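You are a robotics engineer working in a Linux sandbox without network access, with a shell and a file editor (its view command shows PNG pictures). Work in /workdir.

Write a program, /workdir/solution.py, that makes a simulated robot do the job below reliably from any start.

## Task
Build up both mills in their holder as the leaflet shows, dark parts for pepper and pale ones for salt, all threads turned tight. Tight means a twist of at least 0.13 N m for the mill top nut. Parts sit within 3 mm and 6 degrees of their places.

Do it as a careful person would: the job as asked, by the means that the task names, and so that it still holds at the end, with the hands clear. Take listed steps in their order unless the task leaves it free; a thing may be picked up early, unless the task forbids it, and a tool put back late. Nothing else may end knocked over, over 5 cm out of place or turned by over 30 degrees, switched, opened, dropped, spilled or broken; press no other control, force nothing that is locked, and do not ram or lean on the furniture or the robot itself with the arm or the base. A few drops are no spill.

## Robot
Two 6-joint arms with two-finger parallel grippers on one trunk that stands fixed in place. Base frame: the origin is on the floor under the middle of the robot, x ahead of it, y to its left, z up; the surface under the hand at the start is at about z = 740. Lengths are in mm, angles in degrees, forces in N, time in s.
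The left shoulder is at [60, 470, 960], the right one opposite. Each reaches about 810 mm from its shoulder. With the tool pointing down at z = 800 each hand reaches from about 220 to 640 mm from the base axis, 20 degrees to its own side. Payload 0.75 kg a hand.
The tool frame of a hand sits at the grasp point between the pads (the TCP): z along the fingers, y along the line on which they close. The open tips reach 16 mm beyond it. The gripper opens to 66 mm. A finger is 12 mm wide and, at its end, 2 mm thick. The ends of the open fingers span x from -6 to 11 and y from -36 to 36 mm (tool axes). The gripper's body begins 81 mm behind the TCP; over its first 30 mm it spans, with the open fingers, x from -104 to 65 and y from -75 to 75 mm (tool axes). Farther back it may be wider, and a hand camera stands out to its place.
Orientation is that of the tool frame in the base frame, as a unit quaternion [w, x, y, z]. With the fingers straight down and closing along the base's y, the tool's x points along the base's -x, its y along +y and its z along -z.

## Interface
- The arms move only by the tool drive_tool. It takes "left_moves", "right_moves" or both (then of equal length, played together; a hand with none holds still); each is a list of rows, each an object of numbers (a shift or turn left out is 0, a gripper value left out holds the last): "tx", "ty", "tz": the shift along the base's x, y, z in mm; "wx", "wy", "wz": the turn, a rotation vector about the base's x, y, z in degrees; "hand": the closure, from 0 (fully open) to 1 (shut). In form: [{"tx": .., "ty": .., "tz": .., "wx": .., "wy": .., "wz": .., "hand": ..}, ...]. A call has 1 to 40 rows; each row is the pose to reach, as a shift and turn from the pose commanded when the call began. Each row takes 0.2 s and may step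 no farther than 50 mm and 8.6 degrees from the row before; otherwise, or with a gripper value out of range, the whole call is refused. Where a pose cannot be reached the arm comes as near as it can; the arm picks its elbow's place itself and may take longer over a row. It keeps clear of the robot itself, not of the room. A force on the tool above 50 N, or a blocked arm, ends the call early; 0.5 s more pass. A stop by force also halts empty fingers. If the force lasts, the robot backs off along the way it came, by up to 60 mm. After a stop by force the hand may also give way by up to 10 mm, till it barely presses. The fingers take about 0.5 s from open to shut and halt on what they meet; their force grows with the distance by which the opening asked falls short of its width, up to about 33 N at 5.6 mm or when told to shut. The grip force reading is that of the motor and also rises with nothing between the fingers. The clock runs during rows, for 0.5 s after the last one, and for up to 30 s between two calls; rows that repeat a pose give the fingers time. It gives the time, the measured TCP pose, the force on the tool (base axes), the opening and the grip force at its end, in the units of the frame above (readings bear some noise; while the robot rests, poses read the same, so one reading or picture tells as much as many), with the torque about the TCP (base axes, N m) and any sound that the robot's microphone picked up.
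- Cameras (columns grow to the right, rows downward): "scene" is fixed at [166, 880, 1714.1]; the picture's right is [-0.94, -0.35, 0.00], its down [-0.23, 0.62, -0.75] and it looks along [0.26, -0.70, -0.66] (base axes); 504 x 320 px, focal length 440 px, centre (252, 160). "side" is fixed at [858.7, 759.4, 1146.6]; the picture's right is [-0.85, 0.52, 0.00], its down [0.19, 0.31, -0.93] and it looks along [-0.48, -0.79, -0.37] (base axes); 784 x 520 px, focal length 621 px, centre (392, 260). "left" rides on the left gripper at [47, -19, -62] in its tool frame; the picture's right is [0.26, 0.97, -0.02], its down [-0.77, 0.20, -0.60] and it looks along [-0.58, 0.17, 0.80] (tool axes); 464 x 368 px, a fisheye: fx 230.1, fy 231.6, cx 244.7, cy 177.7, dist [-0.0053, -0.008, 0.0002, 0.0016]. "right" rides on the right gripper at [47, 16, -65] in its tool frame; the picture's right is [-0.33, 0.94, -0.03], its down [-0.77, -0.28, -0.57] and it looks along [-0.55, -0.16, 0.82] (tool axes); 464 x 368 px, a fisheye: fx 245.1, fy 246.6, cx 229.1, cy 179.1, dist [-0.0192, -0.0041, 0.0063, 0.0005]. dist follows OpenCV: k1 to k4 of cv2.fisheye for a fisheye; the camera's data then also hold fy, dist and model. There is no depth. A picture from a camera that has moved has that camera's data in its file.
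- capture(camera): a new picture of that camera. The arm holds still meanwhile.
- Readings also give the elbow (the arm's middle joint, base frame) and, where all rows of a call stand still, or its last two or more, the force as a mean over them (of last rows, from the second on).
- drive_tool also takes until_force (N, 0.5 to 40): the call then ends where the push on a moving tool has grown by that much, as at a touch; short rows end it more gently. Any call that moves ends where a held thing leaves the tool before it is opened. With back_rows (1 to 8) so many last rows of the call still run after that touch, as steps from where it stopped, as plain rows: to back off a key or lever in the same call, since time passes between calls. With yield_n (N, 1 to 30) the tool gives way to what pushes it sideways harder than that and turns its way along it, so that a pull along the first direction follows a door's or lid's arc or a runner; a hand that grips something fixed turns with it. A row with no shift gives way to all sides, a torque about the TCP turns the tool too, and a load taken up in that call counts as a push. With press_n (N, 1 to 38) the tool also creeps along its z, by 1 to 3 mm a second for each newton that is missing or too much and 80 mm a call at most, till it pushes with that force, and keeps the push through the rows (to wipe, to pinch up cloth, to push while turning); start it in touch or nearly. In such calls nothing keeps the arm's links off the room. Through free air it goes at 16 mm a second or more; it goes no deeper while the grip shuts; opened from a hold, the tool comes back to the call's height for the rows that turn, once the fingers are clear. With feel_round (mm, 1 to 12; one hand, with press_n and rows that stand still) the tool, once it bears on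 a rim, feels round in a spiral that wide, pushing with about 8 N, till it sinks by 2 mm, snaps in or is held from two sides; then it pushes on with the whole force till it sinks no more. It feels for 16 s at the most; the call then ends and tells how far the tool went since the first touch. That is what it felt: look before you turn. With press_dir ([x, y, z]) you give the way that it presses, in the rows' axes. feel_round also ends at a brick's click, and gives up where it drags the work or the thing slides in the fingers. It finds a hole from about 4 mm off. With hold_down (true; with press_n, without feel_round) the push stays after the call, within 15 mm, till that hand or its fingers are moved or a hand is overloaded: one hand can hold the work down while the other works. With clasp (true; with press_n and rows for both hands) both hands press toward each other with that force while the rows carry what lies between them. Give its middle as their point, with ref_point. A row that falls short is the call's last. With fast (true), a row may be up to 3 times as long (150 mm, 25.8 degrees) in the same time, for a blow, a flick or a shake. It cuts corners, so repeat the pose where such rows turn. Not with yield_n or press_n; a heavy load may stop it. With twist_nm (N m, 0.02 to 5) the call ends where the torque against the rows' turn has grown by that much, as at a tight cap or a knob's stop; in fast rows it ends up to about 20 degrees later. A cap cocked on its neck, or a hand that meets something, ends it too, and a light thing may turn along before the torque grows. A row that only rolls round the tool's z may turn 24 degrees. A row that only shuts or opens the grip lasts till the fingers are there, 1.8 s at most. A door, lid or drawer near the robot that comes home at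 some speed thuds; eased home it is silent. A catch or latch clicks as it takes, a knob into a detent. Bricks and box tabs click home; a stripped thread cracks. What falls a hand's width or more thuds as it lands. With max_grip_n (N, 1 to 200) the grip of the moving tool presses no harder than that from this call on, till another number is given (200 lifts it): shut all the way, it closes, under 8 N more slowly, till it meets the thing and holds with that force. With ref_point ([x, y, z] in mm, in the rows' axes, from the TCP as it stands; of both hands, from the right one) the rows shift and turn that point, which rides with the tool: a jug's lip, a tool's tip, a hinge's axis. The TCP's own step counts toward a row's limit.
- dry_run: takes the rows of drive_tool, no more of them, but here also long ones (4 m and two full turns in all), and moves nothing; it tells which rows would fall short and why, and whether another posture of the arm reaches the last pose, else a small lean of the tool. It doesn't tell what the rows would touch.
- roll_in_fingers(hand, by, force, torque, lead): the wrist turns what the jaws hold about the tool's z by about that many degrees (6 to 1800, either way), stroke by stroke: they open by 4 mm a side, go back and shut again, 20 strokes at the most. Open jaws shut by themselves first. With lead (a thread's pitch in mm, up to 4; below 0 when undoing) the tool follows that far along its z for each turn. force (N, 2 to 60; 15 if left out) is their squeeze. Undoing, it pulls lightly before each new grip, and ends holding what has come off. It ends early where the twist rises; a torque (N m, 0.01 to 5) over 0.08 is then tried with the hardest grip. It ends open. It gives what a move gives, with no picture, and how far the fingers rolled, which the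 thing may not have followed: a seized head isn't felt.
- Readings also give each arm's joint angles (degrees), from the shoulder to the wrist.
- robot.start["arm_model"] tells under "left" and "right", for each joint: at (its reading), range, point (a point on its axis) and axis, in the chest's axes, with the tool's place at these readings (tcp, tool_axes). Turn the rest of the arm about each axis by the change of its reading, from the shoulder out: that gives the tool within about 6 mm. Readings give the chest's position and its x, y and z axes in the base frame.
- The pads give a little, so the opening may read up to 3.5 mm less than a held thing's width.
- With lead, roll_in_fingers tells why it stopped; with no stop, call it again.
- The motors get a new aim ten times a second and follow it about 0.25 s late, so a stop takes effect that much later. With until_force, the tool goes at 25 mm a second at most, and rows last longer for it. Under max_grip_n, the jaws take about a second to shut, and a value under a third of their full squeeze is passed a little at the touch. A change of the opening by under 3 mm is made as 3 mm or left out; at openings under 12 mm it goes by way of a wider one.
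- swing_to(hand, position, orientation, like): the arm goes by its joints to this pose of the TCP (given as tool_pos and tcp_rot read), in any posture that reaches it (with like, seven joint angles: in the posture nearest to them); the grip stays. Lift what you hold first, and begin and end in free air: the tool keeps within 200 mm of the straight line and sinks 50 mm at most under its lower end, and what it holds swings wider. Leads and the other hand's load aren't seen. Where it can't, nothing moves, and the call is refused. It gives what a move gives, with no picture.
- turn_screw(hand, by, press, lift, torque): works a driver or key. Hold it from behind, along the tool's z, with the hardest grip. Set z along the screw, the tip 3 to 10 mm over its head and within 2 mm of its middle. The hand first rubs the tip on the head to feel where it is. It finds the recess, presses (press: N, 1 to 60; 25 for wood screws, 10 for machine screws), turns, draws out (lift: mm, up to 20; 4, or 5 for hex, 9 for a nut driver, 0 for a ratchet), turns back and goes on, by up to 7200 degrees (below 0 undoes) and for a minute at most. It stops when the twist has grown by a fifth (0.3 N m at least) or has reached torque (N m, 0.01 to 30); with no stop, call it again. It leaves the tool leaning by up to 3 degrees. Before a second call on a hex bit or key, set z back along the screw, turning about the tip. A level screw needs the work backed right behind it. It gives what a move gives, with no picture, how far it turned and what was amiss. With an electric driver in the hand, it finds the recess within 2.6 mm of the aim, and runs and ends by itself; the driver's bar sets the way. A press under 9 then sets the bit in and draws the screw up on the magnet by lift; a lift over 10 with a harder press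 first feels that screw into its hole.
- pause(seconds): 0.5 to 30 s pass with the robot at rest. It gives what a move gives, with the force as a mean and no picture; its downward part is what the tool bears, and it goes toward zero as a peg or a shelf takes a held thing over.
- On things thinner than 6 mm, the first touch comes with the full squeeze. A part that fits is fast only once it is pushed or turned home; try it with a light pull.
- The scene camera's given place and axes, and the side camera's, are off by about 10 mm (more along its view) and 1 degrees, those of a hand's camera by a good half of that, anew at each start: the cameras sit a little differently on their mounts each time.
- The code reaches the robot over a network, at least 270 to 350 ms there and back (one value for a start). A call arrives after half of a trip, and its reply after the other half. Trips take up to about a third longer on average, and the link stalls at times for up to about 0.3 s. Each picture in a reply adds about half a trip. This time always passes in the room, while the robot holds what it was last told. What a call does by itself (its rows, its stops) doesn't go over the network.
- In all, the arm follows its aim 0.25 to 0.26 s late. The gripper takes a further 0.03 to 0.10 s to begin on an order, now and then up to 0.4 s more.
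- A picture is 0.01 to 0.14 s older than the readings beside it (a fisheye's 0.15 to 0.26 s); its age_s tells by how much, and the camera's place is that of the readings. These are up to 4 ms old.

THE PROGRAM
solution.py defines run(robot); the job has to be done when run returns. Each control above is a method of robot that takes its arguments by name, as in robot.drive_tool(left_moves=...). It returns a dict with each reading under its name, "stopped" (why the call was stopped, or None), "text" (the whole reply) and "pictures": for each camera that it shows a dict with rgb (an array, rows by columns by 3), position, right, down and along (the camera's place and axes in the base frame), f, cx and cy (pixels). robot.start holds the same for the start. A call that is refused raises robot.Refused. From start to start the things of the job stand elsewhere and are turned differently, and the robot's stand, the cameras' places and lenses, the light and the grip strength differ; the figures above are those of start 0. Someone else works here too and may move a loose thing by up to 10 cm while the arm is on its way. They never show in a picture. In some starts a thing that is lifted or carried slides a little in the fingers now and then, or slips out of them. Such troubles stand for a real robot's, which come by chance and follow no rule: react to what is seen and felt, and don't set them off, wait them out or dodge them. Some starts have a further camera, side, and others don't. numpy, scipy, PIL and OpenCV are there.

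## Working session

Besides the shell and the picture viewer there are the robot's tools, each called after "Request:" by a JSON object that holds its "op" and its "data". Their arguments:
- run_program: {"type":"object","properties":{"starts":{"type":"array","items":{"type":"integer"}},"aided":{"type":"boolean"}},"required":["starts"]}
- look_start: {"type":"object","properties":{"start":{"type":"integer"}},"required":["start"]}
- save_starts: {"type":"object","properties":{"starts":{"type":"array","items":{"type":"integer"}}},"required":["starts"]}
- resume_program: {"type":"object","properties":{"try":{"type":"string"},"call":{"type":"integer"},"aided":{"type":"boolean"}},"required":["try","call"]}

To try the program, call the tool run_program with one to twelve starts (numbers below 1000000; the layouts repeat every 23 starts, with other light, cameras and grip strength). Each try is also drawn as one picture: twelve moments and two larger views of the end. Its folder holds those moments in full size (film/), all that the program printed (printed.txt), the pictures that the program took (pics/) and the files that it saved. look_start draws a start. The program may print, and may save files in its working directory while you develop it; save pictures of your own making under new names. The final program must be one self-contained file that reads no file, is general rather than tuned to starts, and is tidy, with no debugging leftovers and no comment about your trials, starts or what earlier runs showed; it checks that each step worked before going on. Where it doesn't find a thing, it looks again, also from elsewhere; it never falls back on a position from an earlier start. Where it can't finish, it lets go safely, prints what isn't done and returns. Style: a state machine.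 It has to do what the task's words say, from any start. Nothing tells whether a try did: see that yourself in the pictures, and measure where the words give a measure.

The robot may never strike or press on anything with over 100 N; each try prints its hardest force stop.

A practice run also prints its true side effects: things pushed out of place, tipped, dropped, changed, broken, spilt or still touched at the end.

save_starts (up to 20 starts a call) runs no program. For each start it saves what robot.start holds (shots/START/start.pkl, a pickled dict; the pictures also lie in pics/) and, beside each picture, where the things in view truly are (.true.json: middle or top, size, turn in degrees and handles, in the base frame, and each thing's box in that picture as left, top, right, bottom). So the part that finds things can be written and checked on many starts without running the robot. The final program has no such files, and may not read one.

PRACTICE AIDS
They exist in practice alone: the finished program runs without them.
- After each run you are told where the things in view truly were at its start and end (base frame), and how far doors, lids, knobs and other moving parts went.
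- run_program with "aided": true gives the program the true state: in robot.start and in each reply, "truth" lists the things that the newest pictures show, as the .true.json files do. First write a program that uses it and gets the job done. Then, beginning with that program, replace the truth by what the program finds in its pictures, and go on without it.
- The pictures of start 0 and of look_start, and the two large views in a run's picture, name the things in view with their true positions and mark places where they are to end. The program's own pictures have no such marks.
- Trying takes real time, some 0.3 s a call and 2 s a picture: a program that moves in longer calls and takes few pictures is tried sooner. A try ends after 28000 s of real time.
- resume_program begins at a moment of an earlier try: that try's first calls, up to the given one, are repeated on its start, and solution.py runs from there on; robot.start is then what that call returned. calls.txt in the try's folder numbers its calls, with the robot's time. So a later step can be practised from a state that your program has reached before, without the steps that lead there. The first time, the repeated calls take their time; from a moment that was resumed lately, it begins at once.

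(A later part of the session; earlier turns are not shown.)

Request:
{"op": "run_program", "data": {"starts": [19,23,27,105,106,31,44,22], "aided": true}}

```text
start 19: the program ran to its end; ended at 2503 s after 1537 calls; force stops 0; side effects: none; picture: runs/053_start19/film.png
truly, at the start (base frame, mm): mill holder middle [537.0, -53.0, 749.0], turned -152.0 degrees; pepper grinder shaft middle [640.0, -216.0, 817.0], turned 25.0 degrees; pepper grinder ring middle [465.0, 169.0, 750.0], turned 170.0 degrees; mill spring middle [557.0, 263.0, 756.0], turned -137.0 degrees; pepper mill body middle [649.0, 316.0, 792.0], turned -16.0 degrees; shaft guide middle [660.0, 403.0, 743.0], turned -101.0 degrees; pepper mill head middle [541.0, -388.0, 759.0], turned 48.0 degrees; salt grinder shaft middle [634.0, 175.0, 817.0], turned 70.0 degrees; salt grinder ring middle [700.0, -250.0, 746.0], turned -29.0 degrees; mill spring middle [452.0, -324.0, 748.0], turned -37.0 degrees; salt mill body middle [616.0, -326.0, 792.0], turned 23.0 degrees; shaft guide middle [471.0, -235.0, 750.0], turned 163.0 degrees; salt mill head middle [491.0, 249.0, 759.0], turned 133.0 degrees; mill top nut middle [582.0, 399.0, 744.0], turned -176.0 degrees; mill top nut middle [586.0, -218.0, 751.0], turned -94.0 degrees; parts board middle [580.0, -294.0, 745.0], turned -79.0 degrees
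truly, at the end (base frame, mm): mill holder middle [534.0, -52.0, 749.0], turned -152.0 degrees; pepper grinder shaft middle [582.0, -32.0, 824.0], turned 25.0 degrees; pepper grinder ring middle [584.0, -32.0, 763.0], turned 108.0 degrees; mill spring middle [583.0, -32.0, 783.0], turned 152.0 degrees; pepper mill body middle [582.0, -32.0, 805.0], turned -75.0 degrees; shaft guide middle [582.0, -33.0, 857.0], turned -105.0 degrees; pepper mill head middle [582.0, -33.0, 871.0], turned 83.0 degrees; salt grinder shaft middle [490.0, -80.0, 824.0], turned 23.0 degrees; salt grinder ring middle [490.0, -80.0, 763.0], turned 42.0 degrees; mill spring middle [491.0, -79.0, 783.0], turned -58.0 degrees; salt mill body middle [490.0, -81.0, 805.0], turned -80.0 degrees; shaft guide middle [490.0, -80.0, 857.0], turned -20.0 degrees; salt mill head middle [490.0, -80.0, 871.0], turned -117.0 degrees; mill top nut middle [582.0, -32.0, 898.0], turned 37.0 degrees; mill top nut middle [490.0, -80.0, 898.0], turned 152.0 degrees; parts board middle [580.0, -294.0, 745.0], turned -79.0 degrees
aim: no clear way for the hand
choose: a guide isn't to be seen
pick: the head isn't where it was
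pepper nut: tight, the wrist read 0.28 N m
aim: the shaft isn't where it was
salt nut: tight, the wrist read 0.32 N m
pepper mill: built up and tight
salt mill: built up and tight

start 23: the program ran to its end; ended at 1952 s after 1228 calls; force stops 0; side effects: none; picture: runs/053_start23/film.png
truly, at the start (base frame, mm): mill holder middle [540.0, -108.0, 754.0], turned 165.0 degrees; pepper grinder shaft middle [628.0, 99.0, 821.0], turned -120.0 degrees; pepper grinder ring middle [652.0, 339.0, 747.0], turned 70.0 degrees; mill spring middle [560.0, 320.0, 753.0], turned -175.0 degrees; pepper mill body middle [623.0, 160.0, 796.0], turned 171.0 degrees; shaft guide middle [497.0, 309.0, 748.0], turned -5.0 degrees; pepper mill head middle [532.0, -421.0, 764.0], turned 67.0 degrees; salt grinder shaft middle [608.0, -264.0, 821.0], turned -167.0 degrees; salt grinder ring middle [412.0, -219.0, 747.0], turned -142.0 degrees; mill spring middle [661.0, -253.0, 753.0], turned 31.0 degrees; salt mill body middle [521.0, -325.0, 796.0], turned 31.0 degrees; shaft guide middle [620.0, -449.0, 752.0], turned 134.0 degrees; salt mill head middle [531.0, 159.0, 764.0], turned 104.0 degrees; mill top nut middle [443.0, 285.0, 749.0], turned 145.0 degrees; mill top nut middle [480.0, -268.0, 756.0], turned -58.0 degrees; parts board middle [539.0, -334.0, 750.0], turned -86.0 degrees
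truly, at the end (base frame, mm): mill holder middle [535.0, -110.0, 754.0], turned 165.0 degrees; pepper grinder shaft middle [583.0, -128.0, 828.0], turned 100.0 degrees; pepper grinder ring middle [583.0, -127.0, 768.0], turned -6.0 degrees; mill spring middle [483.0, -101.0, 787.0], turned 114.0 degrees; pepper mill body middle [583.0, -128.0, 809.0], turned 120.0 degrees; shaft guide middle [583.0, -128.0, 861.0], turned -47.0 degrees; pepper mill head middle [583.0, -128.0, 875.0], turned 66.0 degrees; salt grinder shaft middle [484.0, -101.0, 828.0], turned -19.0 degrees; salt grinder ring middle [484.0, -100.0, 768.0], turned -84.0 degrees; mill spring middle [583.0, -128.0, 787.0], turned 92.0 degrees; salt mill body middle [484.0, -101.0, 809.0], turned 130.0 degrees; shaft guide middle [483.0, -101.0, 861.0], turned -52.0 degrees; salt mill head middle [483.0, -101.0, 875.0], turned 18.0 degrees; mill top nut middle [484.0, -101.0, 901.0], turned 25.0 degrees; mill top nut middle [583.0, -128.0, 901.0], turned 128.0 degrees; parts board middle [540.0, -334.0, 750.0], turned -86.0 degrees
run_down: stopped in row 1 (left hand): the held thing left the tool; the commanded pose is now the measured one
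salt nut: tight, the wrist read 0.30 N m
pepper nut: tight, the wrist read 0.36 N m
pepper mill: built up and tight
salt mill: built up and tight

start 27: the program ran to its end; ended at 2692 s after 1626 calls; force stops 0; side effects: the hand isn't clear of mills body pepper; picture: runs/053_start27/film.png
truly, at the start (base frame, mm): mill holder middle [554.0, -89.0, 754.0], turned -114.0 degrees; pepper grinder shaft middle [588.0, 81.0, 823.0], turned 38.0 degrees; pepper grinder ring middle [546.0, 102.0, 755.0], turned -108.0 degrees; mill spring middle [468.0, 160.0, 761.0], turned 168.0 degrees; pepper mill body middle [607.0, 255.0, 798.0], turned 127.0 degrees; shaft guide middle [399.0, 327.0, 748.0], turned -157.0 degrees; pepper mill head middle [397.0, 129.0, 763.0], turned 29.0 degrees; salt grinder shaft middle [607.0, -260.0, 823.0], turned 55.0 degrees; salt grinder ring middle [423.0, -379.0, 755.0], turned -23.0 degrees; mill spring middle [544.0, -240.0, 761.0], turned -76.0 degrees; salt mill body middle [341.0, -231.0, 764.0], turned -88.0 degrees; shaft guide middle [431.0, -328.0, 756.0], turned -132.0 degrees; salt mill head middle [523.0, -307.0, 765.0], turned -108.0 degrees; mill top nut middle [520.0, 202.0, 757.0], turned 134.0 degrees; mill top nut middle [644.0, -298.0, 749.0], turned 132.0 degrees; parts board middle [529.0, 161.0, 751.0], turned -102.0 degrees
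truly, at the end (base frame, mm): mill holder middle [317.0, -82.0, 754.0], turned 85.0 degrees; pepper grinder shaft middle [308.0, -134.0, 830.0], turned -158.0 degrees; pepper grinder ring middle [309.0, -134.0, 769.0], turned -50.0 degrees; mill spring middle [309.0, -134.0, 789.0], turned -33.0 degrees; pepper mill body middle [309.0, -134.0, 811.0], turned -99.0 degrees; shaft guide middle [308.0, -134.0, 863.0], turned -45.0 degrees; pepper mill head middle [307.0, -135.0, 878.0], turned -107.0 degrees; salt grinder shaft middle [317.0, -30.0, 830.0], turned 80.0 degrees; salt grinder ring middle [317.0, -30.0, 769.0], turned -167.0 degrees; mill spring middle [317.0, -30.0, 789.0], turned -90.0 degrees; salt mill body middle [317.0, -29.0, 811.0], turned 102.0 degrees; shaft guide middle [317.0, -29.0, 863.0], turned 153.0 degrees; salt mill head middle [317.0, -29.0, 878.0], turned 99.0 degrees; mill top nut middle [308.0, -134.0, 905.0], turned -162.0 degrees; mill top nut middle [317.0, -30.0, 905.0], turned 48.0 degrees; parts board middle [504.0, -335.0, 751.0], turned -102.0 degrees
pepper nut: tight, the wrist read 0.30 N m
salt nut: tight, the wrist read 0.28 N m
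check: the holder isn't where it should be
survey: the holder isn't to be seen
put_back: the fingers don't get round the cup
survey: the holder isn't to be seen
put_back: the fingers don't get round the cup
put_back: the fingers don't get round the cup
put_back: the fingers don't get round the cup
dev stop start 14

start 105: the program ran to its end; ended at 2927 s after 1659 calls; force stops 0; side effects: none; picture: runs/053_start105/film.png
truly, at the start (base frame, mm): mill holder middle [518.0, -84.0, 756.0], turned -172.0 degrees; pepper grinder shaft middle [595.0, 124.0, 826.0], turned -160.0 degrees; pepper grinder ring middle [487.0, 332.0, 749.0], turned -172.0 degrees; mill spring middle [541.0, 143.0, 763.0], turned -32.0 degrees; pepper mill body middle [570.0, 262.0, 800.0], turned -156.0 degrees; shaft guide middle [482.0, 110.0, 757.0], turned 113.0 degrees; pepper mill head middle [407.0, 316.0, 759.0], turned 175.0 degrees; salt grinder shaft middle [684.0, -281.0, 826.0], turned 72.0 degrees; salt grinder ring middle [653.0, -207.0, 749.0], turned 170.0 degrees; mill spring middle [596.0, -294.0, 763.0], turned 59.0 degrees; salt mill body middle [758.0, -405.0, 783.0], turned 89.0 degrees; shaft guide middle [573.0, -231.0, 757.0], turned -116.0 degrees; salt mill head middle [564.0, -336.0, 766.0], turned 113.0 degrees; mill top nut middle [493.0, 235.0, 758.0], turned -43.0 degrees; mill top nut middle [469.0, -269.0, 750.0], turned -168.0 degrees; parts board middle [507.0, 178.0, 752.0], turned -80.0 degrees
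truly, at the end (base frame, mm): mill holder middle [516.0, -83.0, 756.0], turned -173.0 degrees; pepper grinder shaft middle [570.0, -81.0, 833.0], turned 64.0 degrees; pepper grinder ring middle [569.0, -81.0, 770.0], turned -150.0 degrees; mill spring middle [463.0, -95.0, 791.0], turned -134.0 degrees; pepper mill body middle [569.0, -80.0, 814.0], turned 165.0 degrees; shaft guide middle [462.0, -94.0, 868.0], turned 116.0 degrees; pepper mill head middle [569.0, -81.0, 883.0], turned -166.0 degrees; salt grinder shaft middle [463.0, -94.0, 833.0], turned -117.0 degrees; salt grinder ring middle [462.0, -95.0, 770.0], turned 110.0 degrees; mill spring middle [570.0, -81.0, 791.0], turned 104.0 degrees; salt mill body middle [462.0, -95.0, 814.0], turned -156.0 degrees; shaft guide middle [569.0, -81.0, 868.0], turned -76.0 degrees; salt mill head middle [462.0, -94.0, 883.0], turned -153.0 degrees; mill top nut middle [463.0, -94.0, 910.0], turned 55.0 degrees; mill top nut middle [570.0, -81.0, 910.0], turned -135.0 degrees; parts board middle [507.0, 178.0, 752.0], turned -80.0 degrees
check: the spring doesn't show on its mill
check: the spring doesn't show on its mill
check: the spring doesn't show on its mill
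check: the spring doesn't show on its mill
pick: the guide isn't where it was
pepper nut: tight, the wrist read 0.27 N m
salt nut: tight, the wrist read 0.31 N m
check: the nut doesn't show on its mill
pepper mill: built up and tight
salt mill: built up and tight

start 106: the program ran to its end; ended at 1657 s after 966 calls; force stops 0; side effects: none; picture: runs/053_start106/film.png
truly, at the start (base frame, mm): mill holder middle [519.0, -34.0, 759.0], turned -178.0 degrees; pepper grinder shaft middle [624.0, 131.0, 828.0], turned 37.0 degrees; pepper grinder ring middle [641.0, -326.0, 760.0], turned -108.0 degrees; mill spring middle [533.0, 181.0, 765.0], turned 99.0 degrees; pepper mill body middle [623.0, 263.0, 802.0], turned -100.0 degrees; shaft guide middle [579.0, 186.0, 760.0], turned 64.0 degrees; pepper mill head middle [430.0, 274.0, 769.0], turned -107.0 degrees; salt grinder shaft middle [628.0, -239.0, 828.0], turned 60.0 degrees; salt grinder ring middle [499.0, -326.0, 760.0], turned 17.0 degrees; mill spring middle [580.0, -258.0, 765.0], turned 150.0 degrees; salt mill body middle [687.0, -297.0, 802.0], turned -86.0 degrees; shaft guide middle [491.0, 145.0, 760.0], turned 135.0 degrees; salt mill head middle [514.0, -216.0, 769.0], turned 27.0 degrees; mill top nut middle [449.0, 221.0, 761.0], turned 55.0 degrees; mill top nut middle [520.0, -432.0, 753.0], turned -24.0 degrees; parts board middle [582.0, -292.0, 755.0], turned -82.0 degrees
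truly, at the end (base frame, mm): mill holder middle [502.0, -27.0, 759.0], turned -176.0 degrees; pepper grinder shaft middle [555.0, -28.0, 834.0], turned -60.0 degrees; pepper grinder ring middle [554.0, -28.0, 773.0], turned -40.0 degrees; mill spring middle [554.0, -28.0, 793.0], turned 67.0 degrees; pepper mill body middle [554.0, -28.0, 815.0], turned -95.0 degrees; shaft guide middle [555.0, -28.0, 868.0], turned 55.0 degrees; pepper mill head middle [554.0, -28.0, 883.0], turned 153.0 degrees; salt grinder shaft middle [450.0, -36.0, 834.0], turned -121.0 degrees; salt grinder ring middle [449.0, -36.0, 773.0], turned 171.0 degrees; mill spring middle [449.0, -36.0, 793.0], turned -165.0 degrees; salt mill body middle [449.0, -36.0, 815.0], turned -8.0 degrees; shaft guide middle [450.0, -35.0, 868.0], turned 173.0 degrees; salt mill head middle [450.0, -35.0, 883.0], turned 90.0 degrees; mill top nut middle [450.0, -36.0, 909.0], turned 100.0 degrees; mill top nut middle [555.0, -28.0, 909.0], turned -67.0 degrees; parts board middle [583.0, -293.0, 755.0], turned -81.0 degrees
pepper nut: tight, the wrist read 0.43 N m
salt nut: tight, the wrist read 0.37 N m
pepper mill: built up and tight
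salt mill: built up and tight

start 31: the program ran to its end; ended at 1782 s after 920 calls; force stops 0; side effects: mills guide salt is still touched; picture: runs/053_start31/film.png
truly, at the start (base frame, mm): mill holder middle [552.0, -46.0, 759.0], turned 120.0 degrees; pepper grinder shaft middle [634.0, 120.0, 829.0], turned -11.0 degrees; pepper grinder ring middle [449.0, 371.0, 753.0], turned -144.0 degrees; mill spring middle [631.0, 210.0, 766.0], turned -50.0 degrees; pepper mill body middle [583.0, 247.0, 803.0], turned -10.0 degrees; shaft guide middle [491.0, 146.0, 761.0], turned 36.0 degrees; pepper mill head middle [425.0, 129.0, 766.0], turned 74.0 degrees; salt grinder shaft middle [593.0, -248.0, 829.0], turned -81.0 degrees; salt grinder ring middle [384.0, -390.0, 758.0], turned 159.0 degrees; mill spring middle [513.0, -242.0, 766.0], turned -83.0 degrees; salt mill body middle [688.0, -287.0, 769.0], turned -109.0 degrees; shaft guide middle [382.0, -319.0, 759.0], turned 50.0 degrees; salt mill head middle [493.0, -303.0, 770.0], turned -58.0 degrees; mill top nut middle [535.0, 348.0, 754.0], turned 27.0 degrees; mill top nut middle [544.0, -453.0, 754.0], turned 51.0 degrees; parts board middle [506.0, -301.0, 755.0], turned -101.0 degrees
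truly, at the end (base frame, mm): mill holder middle [320.0, -2.0, 759.0], turned 98.0 degrees; pepper grinder shaft middle [323.0, -56.0, 836.0], turned -22.0 degrees; pepper grinder ring middle [324.0, -56.0, 774.0], turned 103.0 degrees; pepper mill body middle [323.0, -56.0, 817.0], turned 27.0 degrees; shaft guide middle [308.0, 51.0, 870.0], turned -32.0 degrees; pepper mill head middle [425.0, 129.0, 766.0], turned 74.0 degrees; salt grinder shaft middle [308.0, 50.0, 836.0], turned -21.0 degrees; salt grinder ring middle [308.0, 51.0, 774.0], turned -42.0 degrees; mill spring middle [307.0, 50.0, 794.0], turned 6.0 degrees; salt mill body middle [309.0, 50.0, 817.0], turned -37.0 degrees; shaft guide middle [383.0, -310.0, 888.0], turned 48.0 degrees; salt mill head middle [493.0, -303.0, 770.0], turned -58.0 degrees; mill top nut middle [535.0, 348.0, 754.0], turned 27.0 degrees; mill top nut middle [542.0, -456.0, 754.0], turned 43.0 degrees; parts board middle [507.0, -301.0, 755.0], turned -101.0 degrees; parts board middle [562.0, 192.0, 755.0], turned -93.0 degrees
pick: the spring isn't in the fingers
choose: a spring isn't to be seen
aim: no clear way for the hand
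put_aside: no clear way for the hand
put_aside: no clear way for the hand
put_aside: no clear way for the hand
put_aside: no clear way for the hand
put_aside: no clear way for the hand
put_aside: no clear way for the hand
dev stop lift 9

start 44: the program ran to its end; ended at 2111 s after 1287 calls; force stops 0; side effects: none; picture: runs/053_start44/film.png
truly, at the start (base frame, mm): mill holder middle [543.0, -114.0, 758.0], turned 36.0 degrees; pepper grinder shaft middle [630.0, 53.0, 829.0], turned 46.0 degrees; pepper grinder ring middle [443.0, -315.0, 759.0], turned -75.0 degrees; mill spring middle [485.0, 279.0, 757.0], turned 169.0 degrees; pepper mill body middle [647.0, 281.0, 795.0], turned 125.0 degrees; shaft guide middle [520.0, 73.0, 759.0], turned -105.0 degrees; pepper mill head middle [563.0, 117.0, 769.0], turned 171.0 degrees; salt grinder shaft middle [615.0, -341.0, 829.0], turned -96.0 degrees; salt grinder ring middle [471.0, 11.0, 759.0], turned 166.0 degrees; mill spring middle [484.0, -312.0, 765.0], turned -26.0 degrees; salt mill body middle [626.0, -397.0, 803.0], turned -145.0 degrees; shaft guide middle [541.0, -373.0, 759.0], turned -149.0 degrees; salt mill head middle [416.0, -387.0, 769.0], turned 147.0 degrees; mill top nut middle [434.0, 98.0, 760.0], turned -78.0 degrees; mill top nut middle [531.0, -300.0, 760.0], turned 107.0 degrees; parts board middle [544.0, 111.0, 754.0], turned -82.0 degrees
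truly, at the end (base frame, mm): mill holder middle [488.0, -126.0, 758.0], turned 37.0 degrees; pepper grinder shaft middle [442.0, -155.0, 836.0], turned 93.0 degrees; pepper grinder ring middle [442.0, -155.0, 773.0], turned -98.0 degrees; mill spring middle [528.0, -89.0, 793.0], turned -23.0 degrees; pepper mill body middle [442.0, -155.0, 817.0], turned 99.0 degrees; shaft guide middle [442.0, -155.0, 871.0], turned -155.0 degrees; pepper mill head middle [442.0, -155.0, 886.0], turned 149.0 degrees; salt grinder shaft middle [529.0, -90.0, 836.0], turned -147.0 degrees; salt grinder ring middle [528.0, -89.0, 773.0], turned 20.0 degrees; mill spring middle [442.0, -155.0, 793.0], turned 125.0 degrees; salt mill body middle [528.0, -89.0, 817.0], turned -170.0 degrees; shaft guide middle [528.0, -89.0, 871.0], turned -170.0 degrees; salt mill head middle [528.0, -89.0, 886.0], turned 137.0 degrees; mill top nut middle [529.0, -90.0, 914.0], turned 160.0 degrees; mill top nut middle [442.0, -155.0, 914.0], turned -51.0 degrees; parts board middle [530.0, -399.0, 754.0], turned -97.0 degrees
tow: the holder isn't where it should be
pepper nut: tight, the wrist read 0.36 N m
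regrip: the fingers don't get round the nut
salt nut: tight, the wrist read 0.32 N m
pepper mill: built up and tight
salt mill: built up and tight

start 22: the program ran to its end; ended at 1648 s after 1015 calls; force stops 0; side effects: none; picture: runs/053_start22/film.png
truly, at the start (base frame, mm): mill holder middle [575.0, -98.0, 747.0], turned 33.0 degrees; pepper grinder shaft middle [667.0, 94.0, 816.0], turned 75.0 degrees; pepper grinder ring middle [574.0, 170.0, 748.0], turned -156.0 degrees; mill spring middle [485.0, 318.0, 746.0], turned -57.0 degrees; pepper mill body middle [618.0, 335.0, 783.0], turned 165.0 degrees; shaft guide middle [631.0, -387.0, 748.0], turned -141.0 degrees; pepper mill head middle [484.0, 152.0, 757.0], turned 52.0 degrees; salt grinder shaft middle [693.0, -280.0, 816.0], turned 48.0 degrees; salt grinder ring middle [569.0, 71.0, 748.0], turned -27.0 degrees; mill spring middle [466.0, -396.0, 746.0], turned -23.0 degrees; salt mill body middle [686.0, -432.0, 791.0], turned -75.0 degrees; shaft guide middle [617.0, -299.0, 748.0], turned 126.0 degrees; salt mill head middle [566.0, -431.0, 757.0], turned -66.0 degrees; mill top nut middle [530.0, 338.0, 741.0], turned 37.0 degrees; mill top nut middle [532.0, -280.0, 749.0], turned -131.0 degrees; parts board middle [614.0, -342.0, 743.0], turned -93.0 degrees
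truly, at the end (base frame, mm): mill holder middle [573.0, -100.0, 747.0], turned 35.0 degrees; pepper grinder shaft middle [527.0, -127.0, 823.0], turned 92.0 degrees; pepper grinder ring middle [527.0, -127.0, 761.0], turned 176.0 degrees; mill spring middle [526.0, -128.0, 781.0], turned -162.0 degrees; pepper mill body middle [527.0, -128.0, 804.0], turned 66.0 degrees; shaft guide middle [613.0, -65.0, 857.0], turned -87.0 degrees; pepper mill head middle [527.0, -128.0, 872.0], turned -28.0 degrees; salt grinder shaft middle [613.0, -66.0, 823.0], turned 90.0 degrees; salt grinder ring middle [613.0, -66.0, 761.0], turned -44.0 degrees; mill spring middle [612.0, -66.0, 781.0], turned 115.0 degrees; salt mill body middle [612.0, -66.0, 804.0], turned -27.0 degrees; shaft guide middle [527.0, -128.0, 857.0], turned -174.0 degrees; salt mill head middle [613.0, -65.0, 872.0], turned 161.0 degrees; mill top nut middle [613.0, -66.0, 898.0], turned -79.0 degrees; mill top nut middle [527.0, -127.0, 898.0], turned -33.0 degrees; parts board middle [614.0, -342.0, 743.0], turned -93.0 degrees
pepper nut: tight, the wrist read 0.26 N m
salt nut: tight, the wrist read 0.32 N m
pepper mill: built up and tight
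salt mill: built up and tight
```

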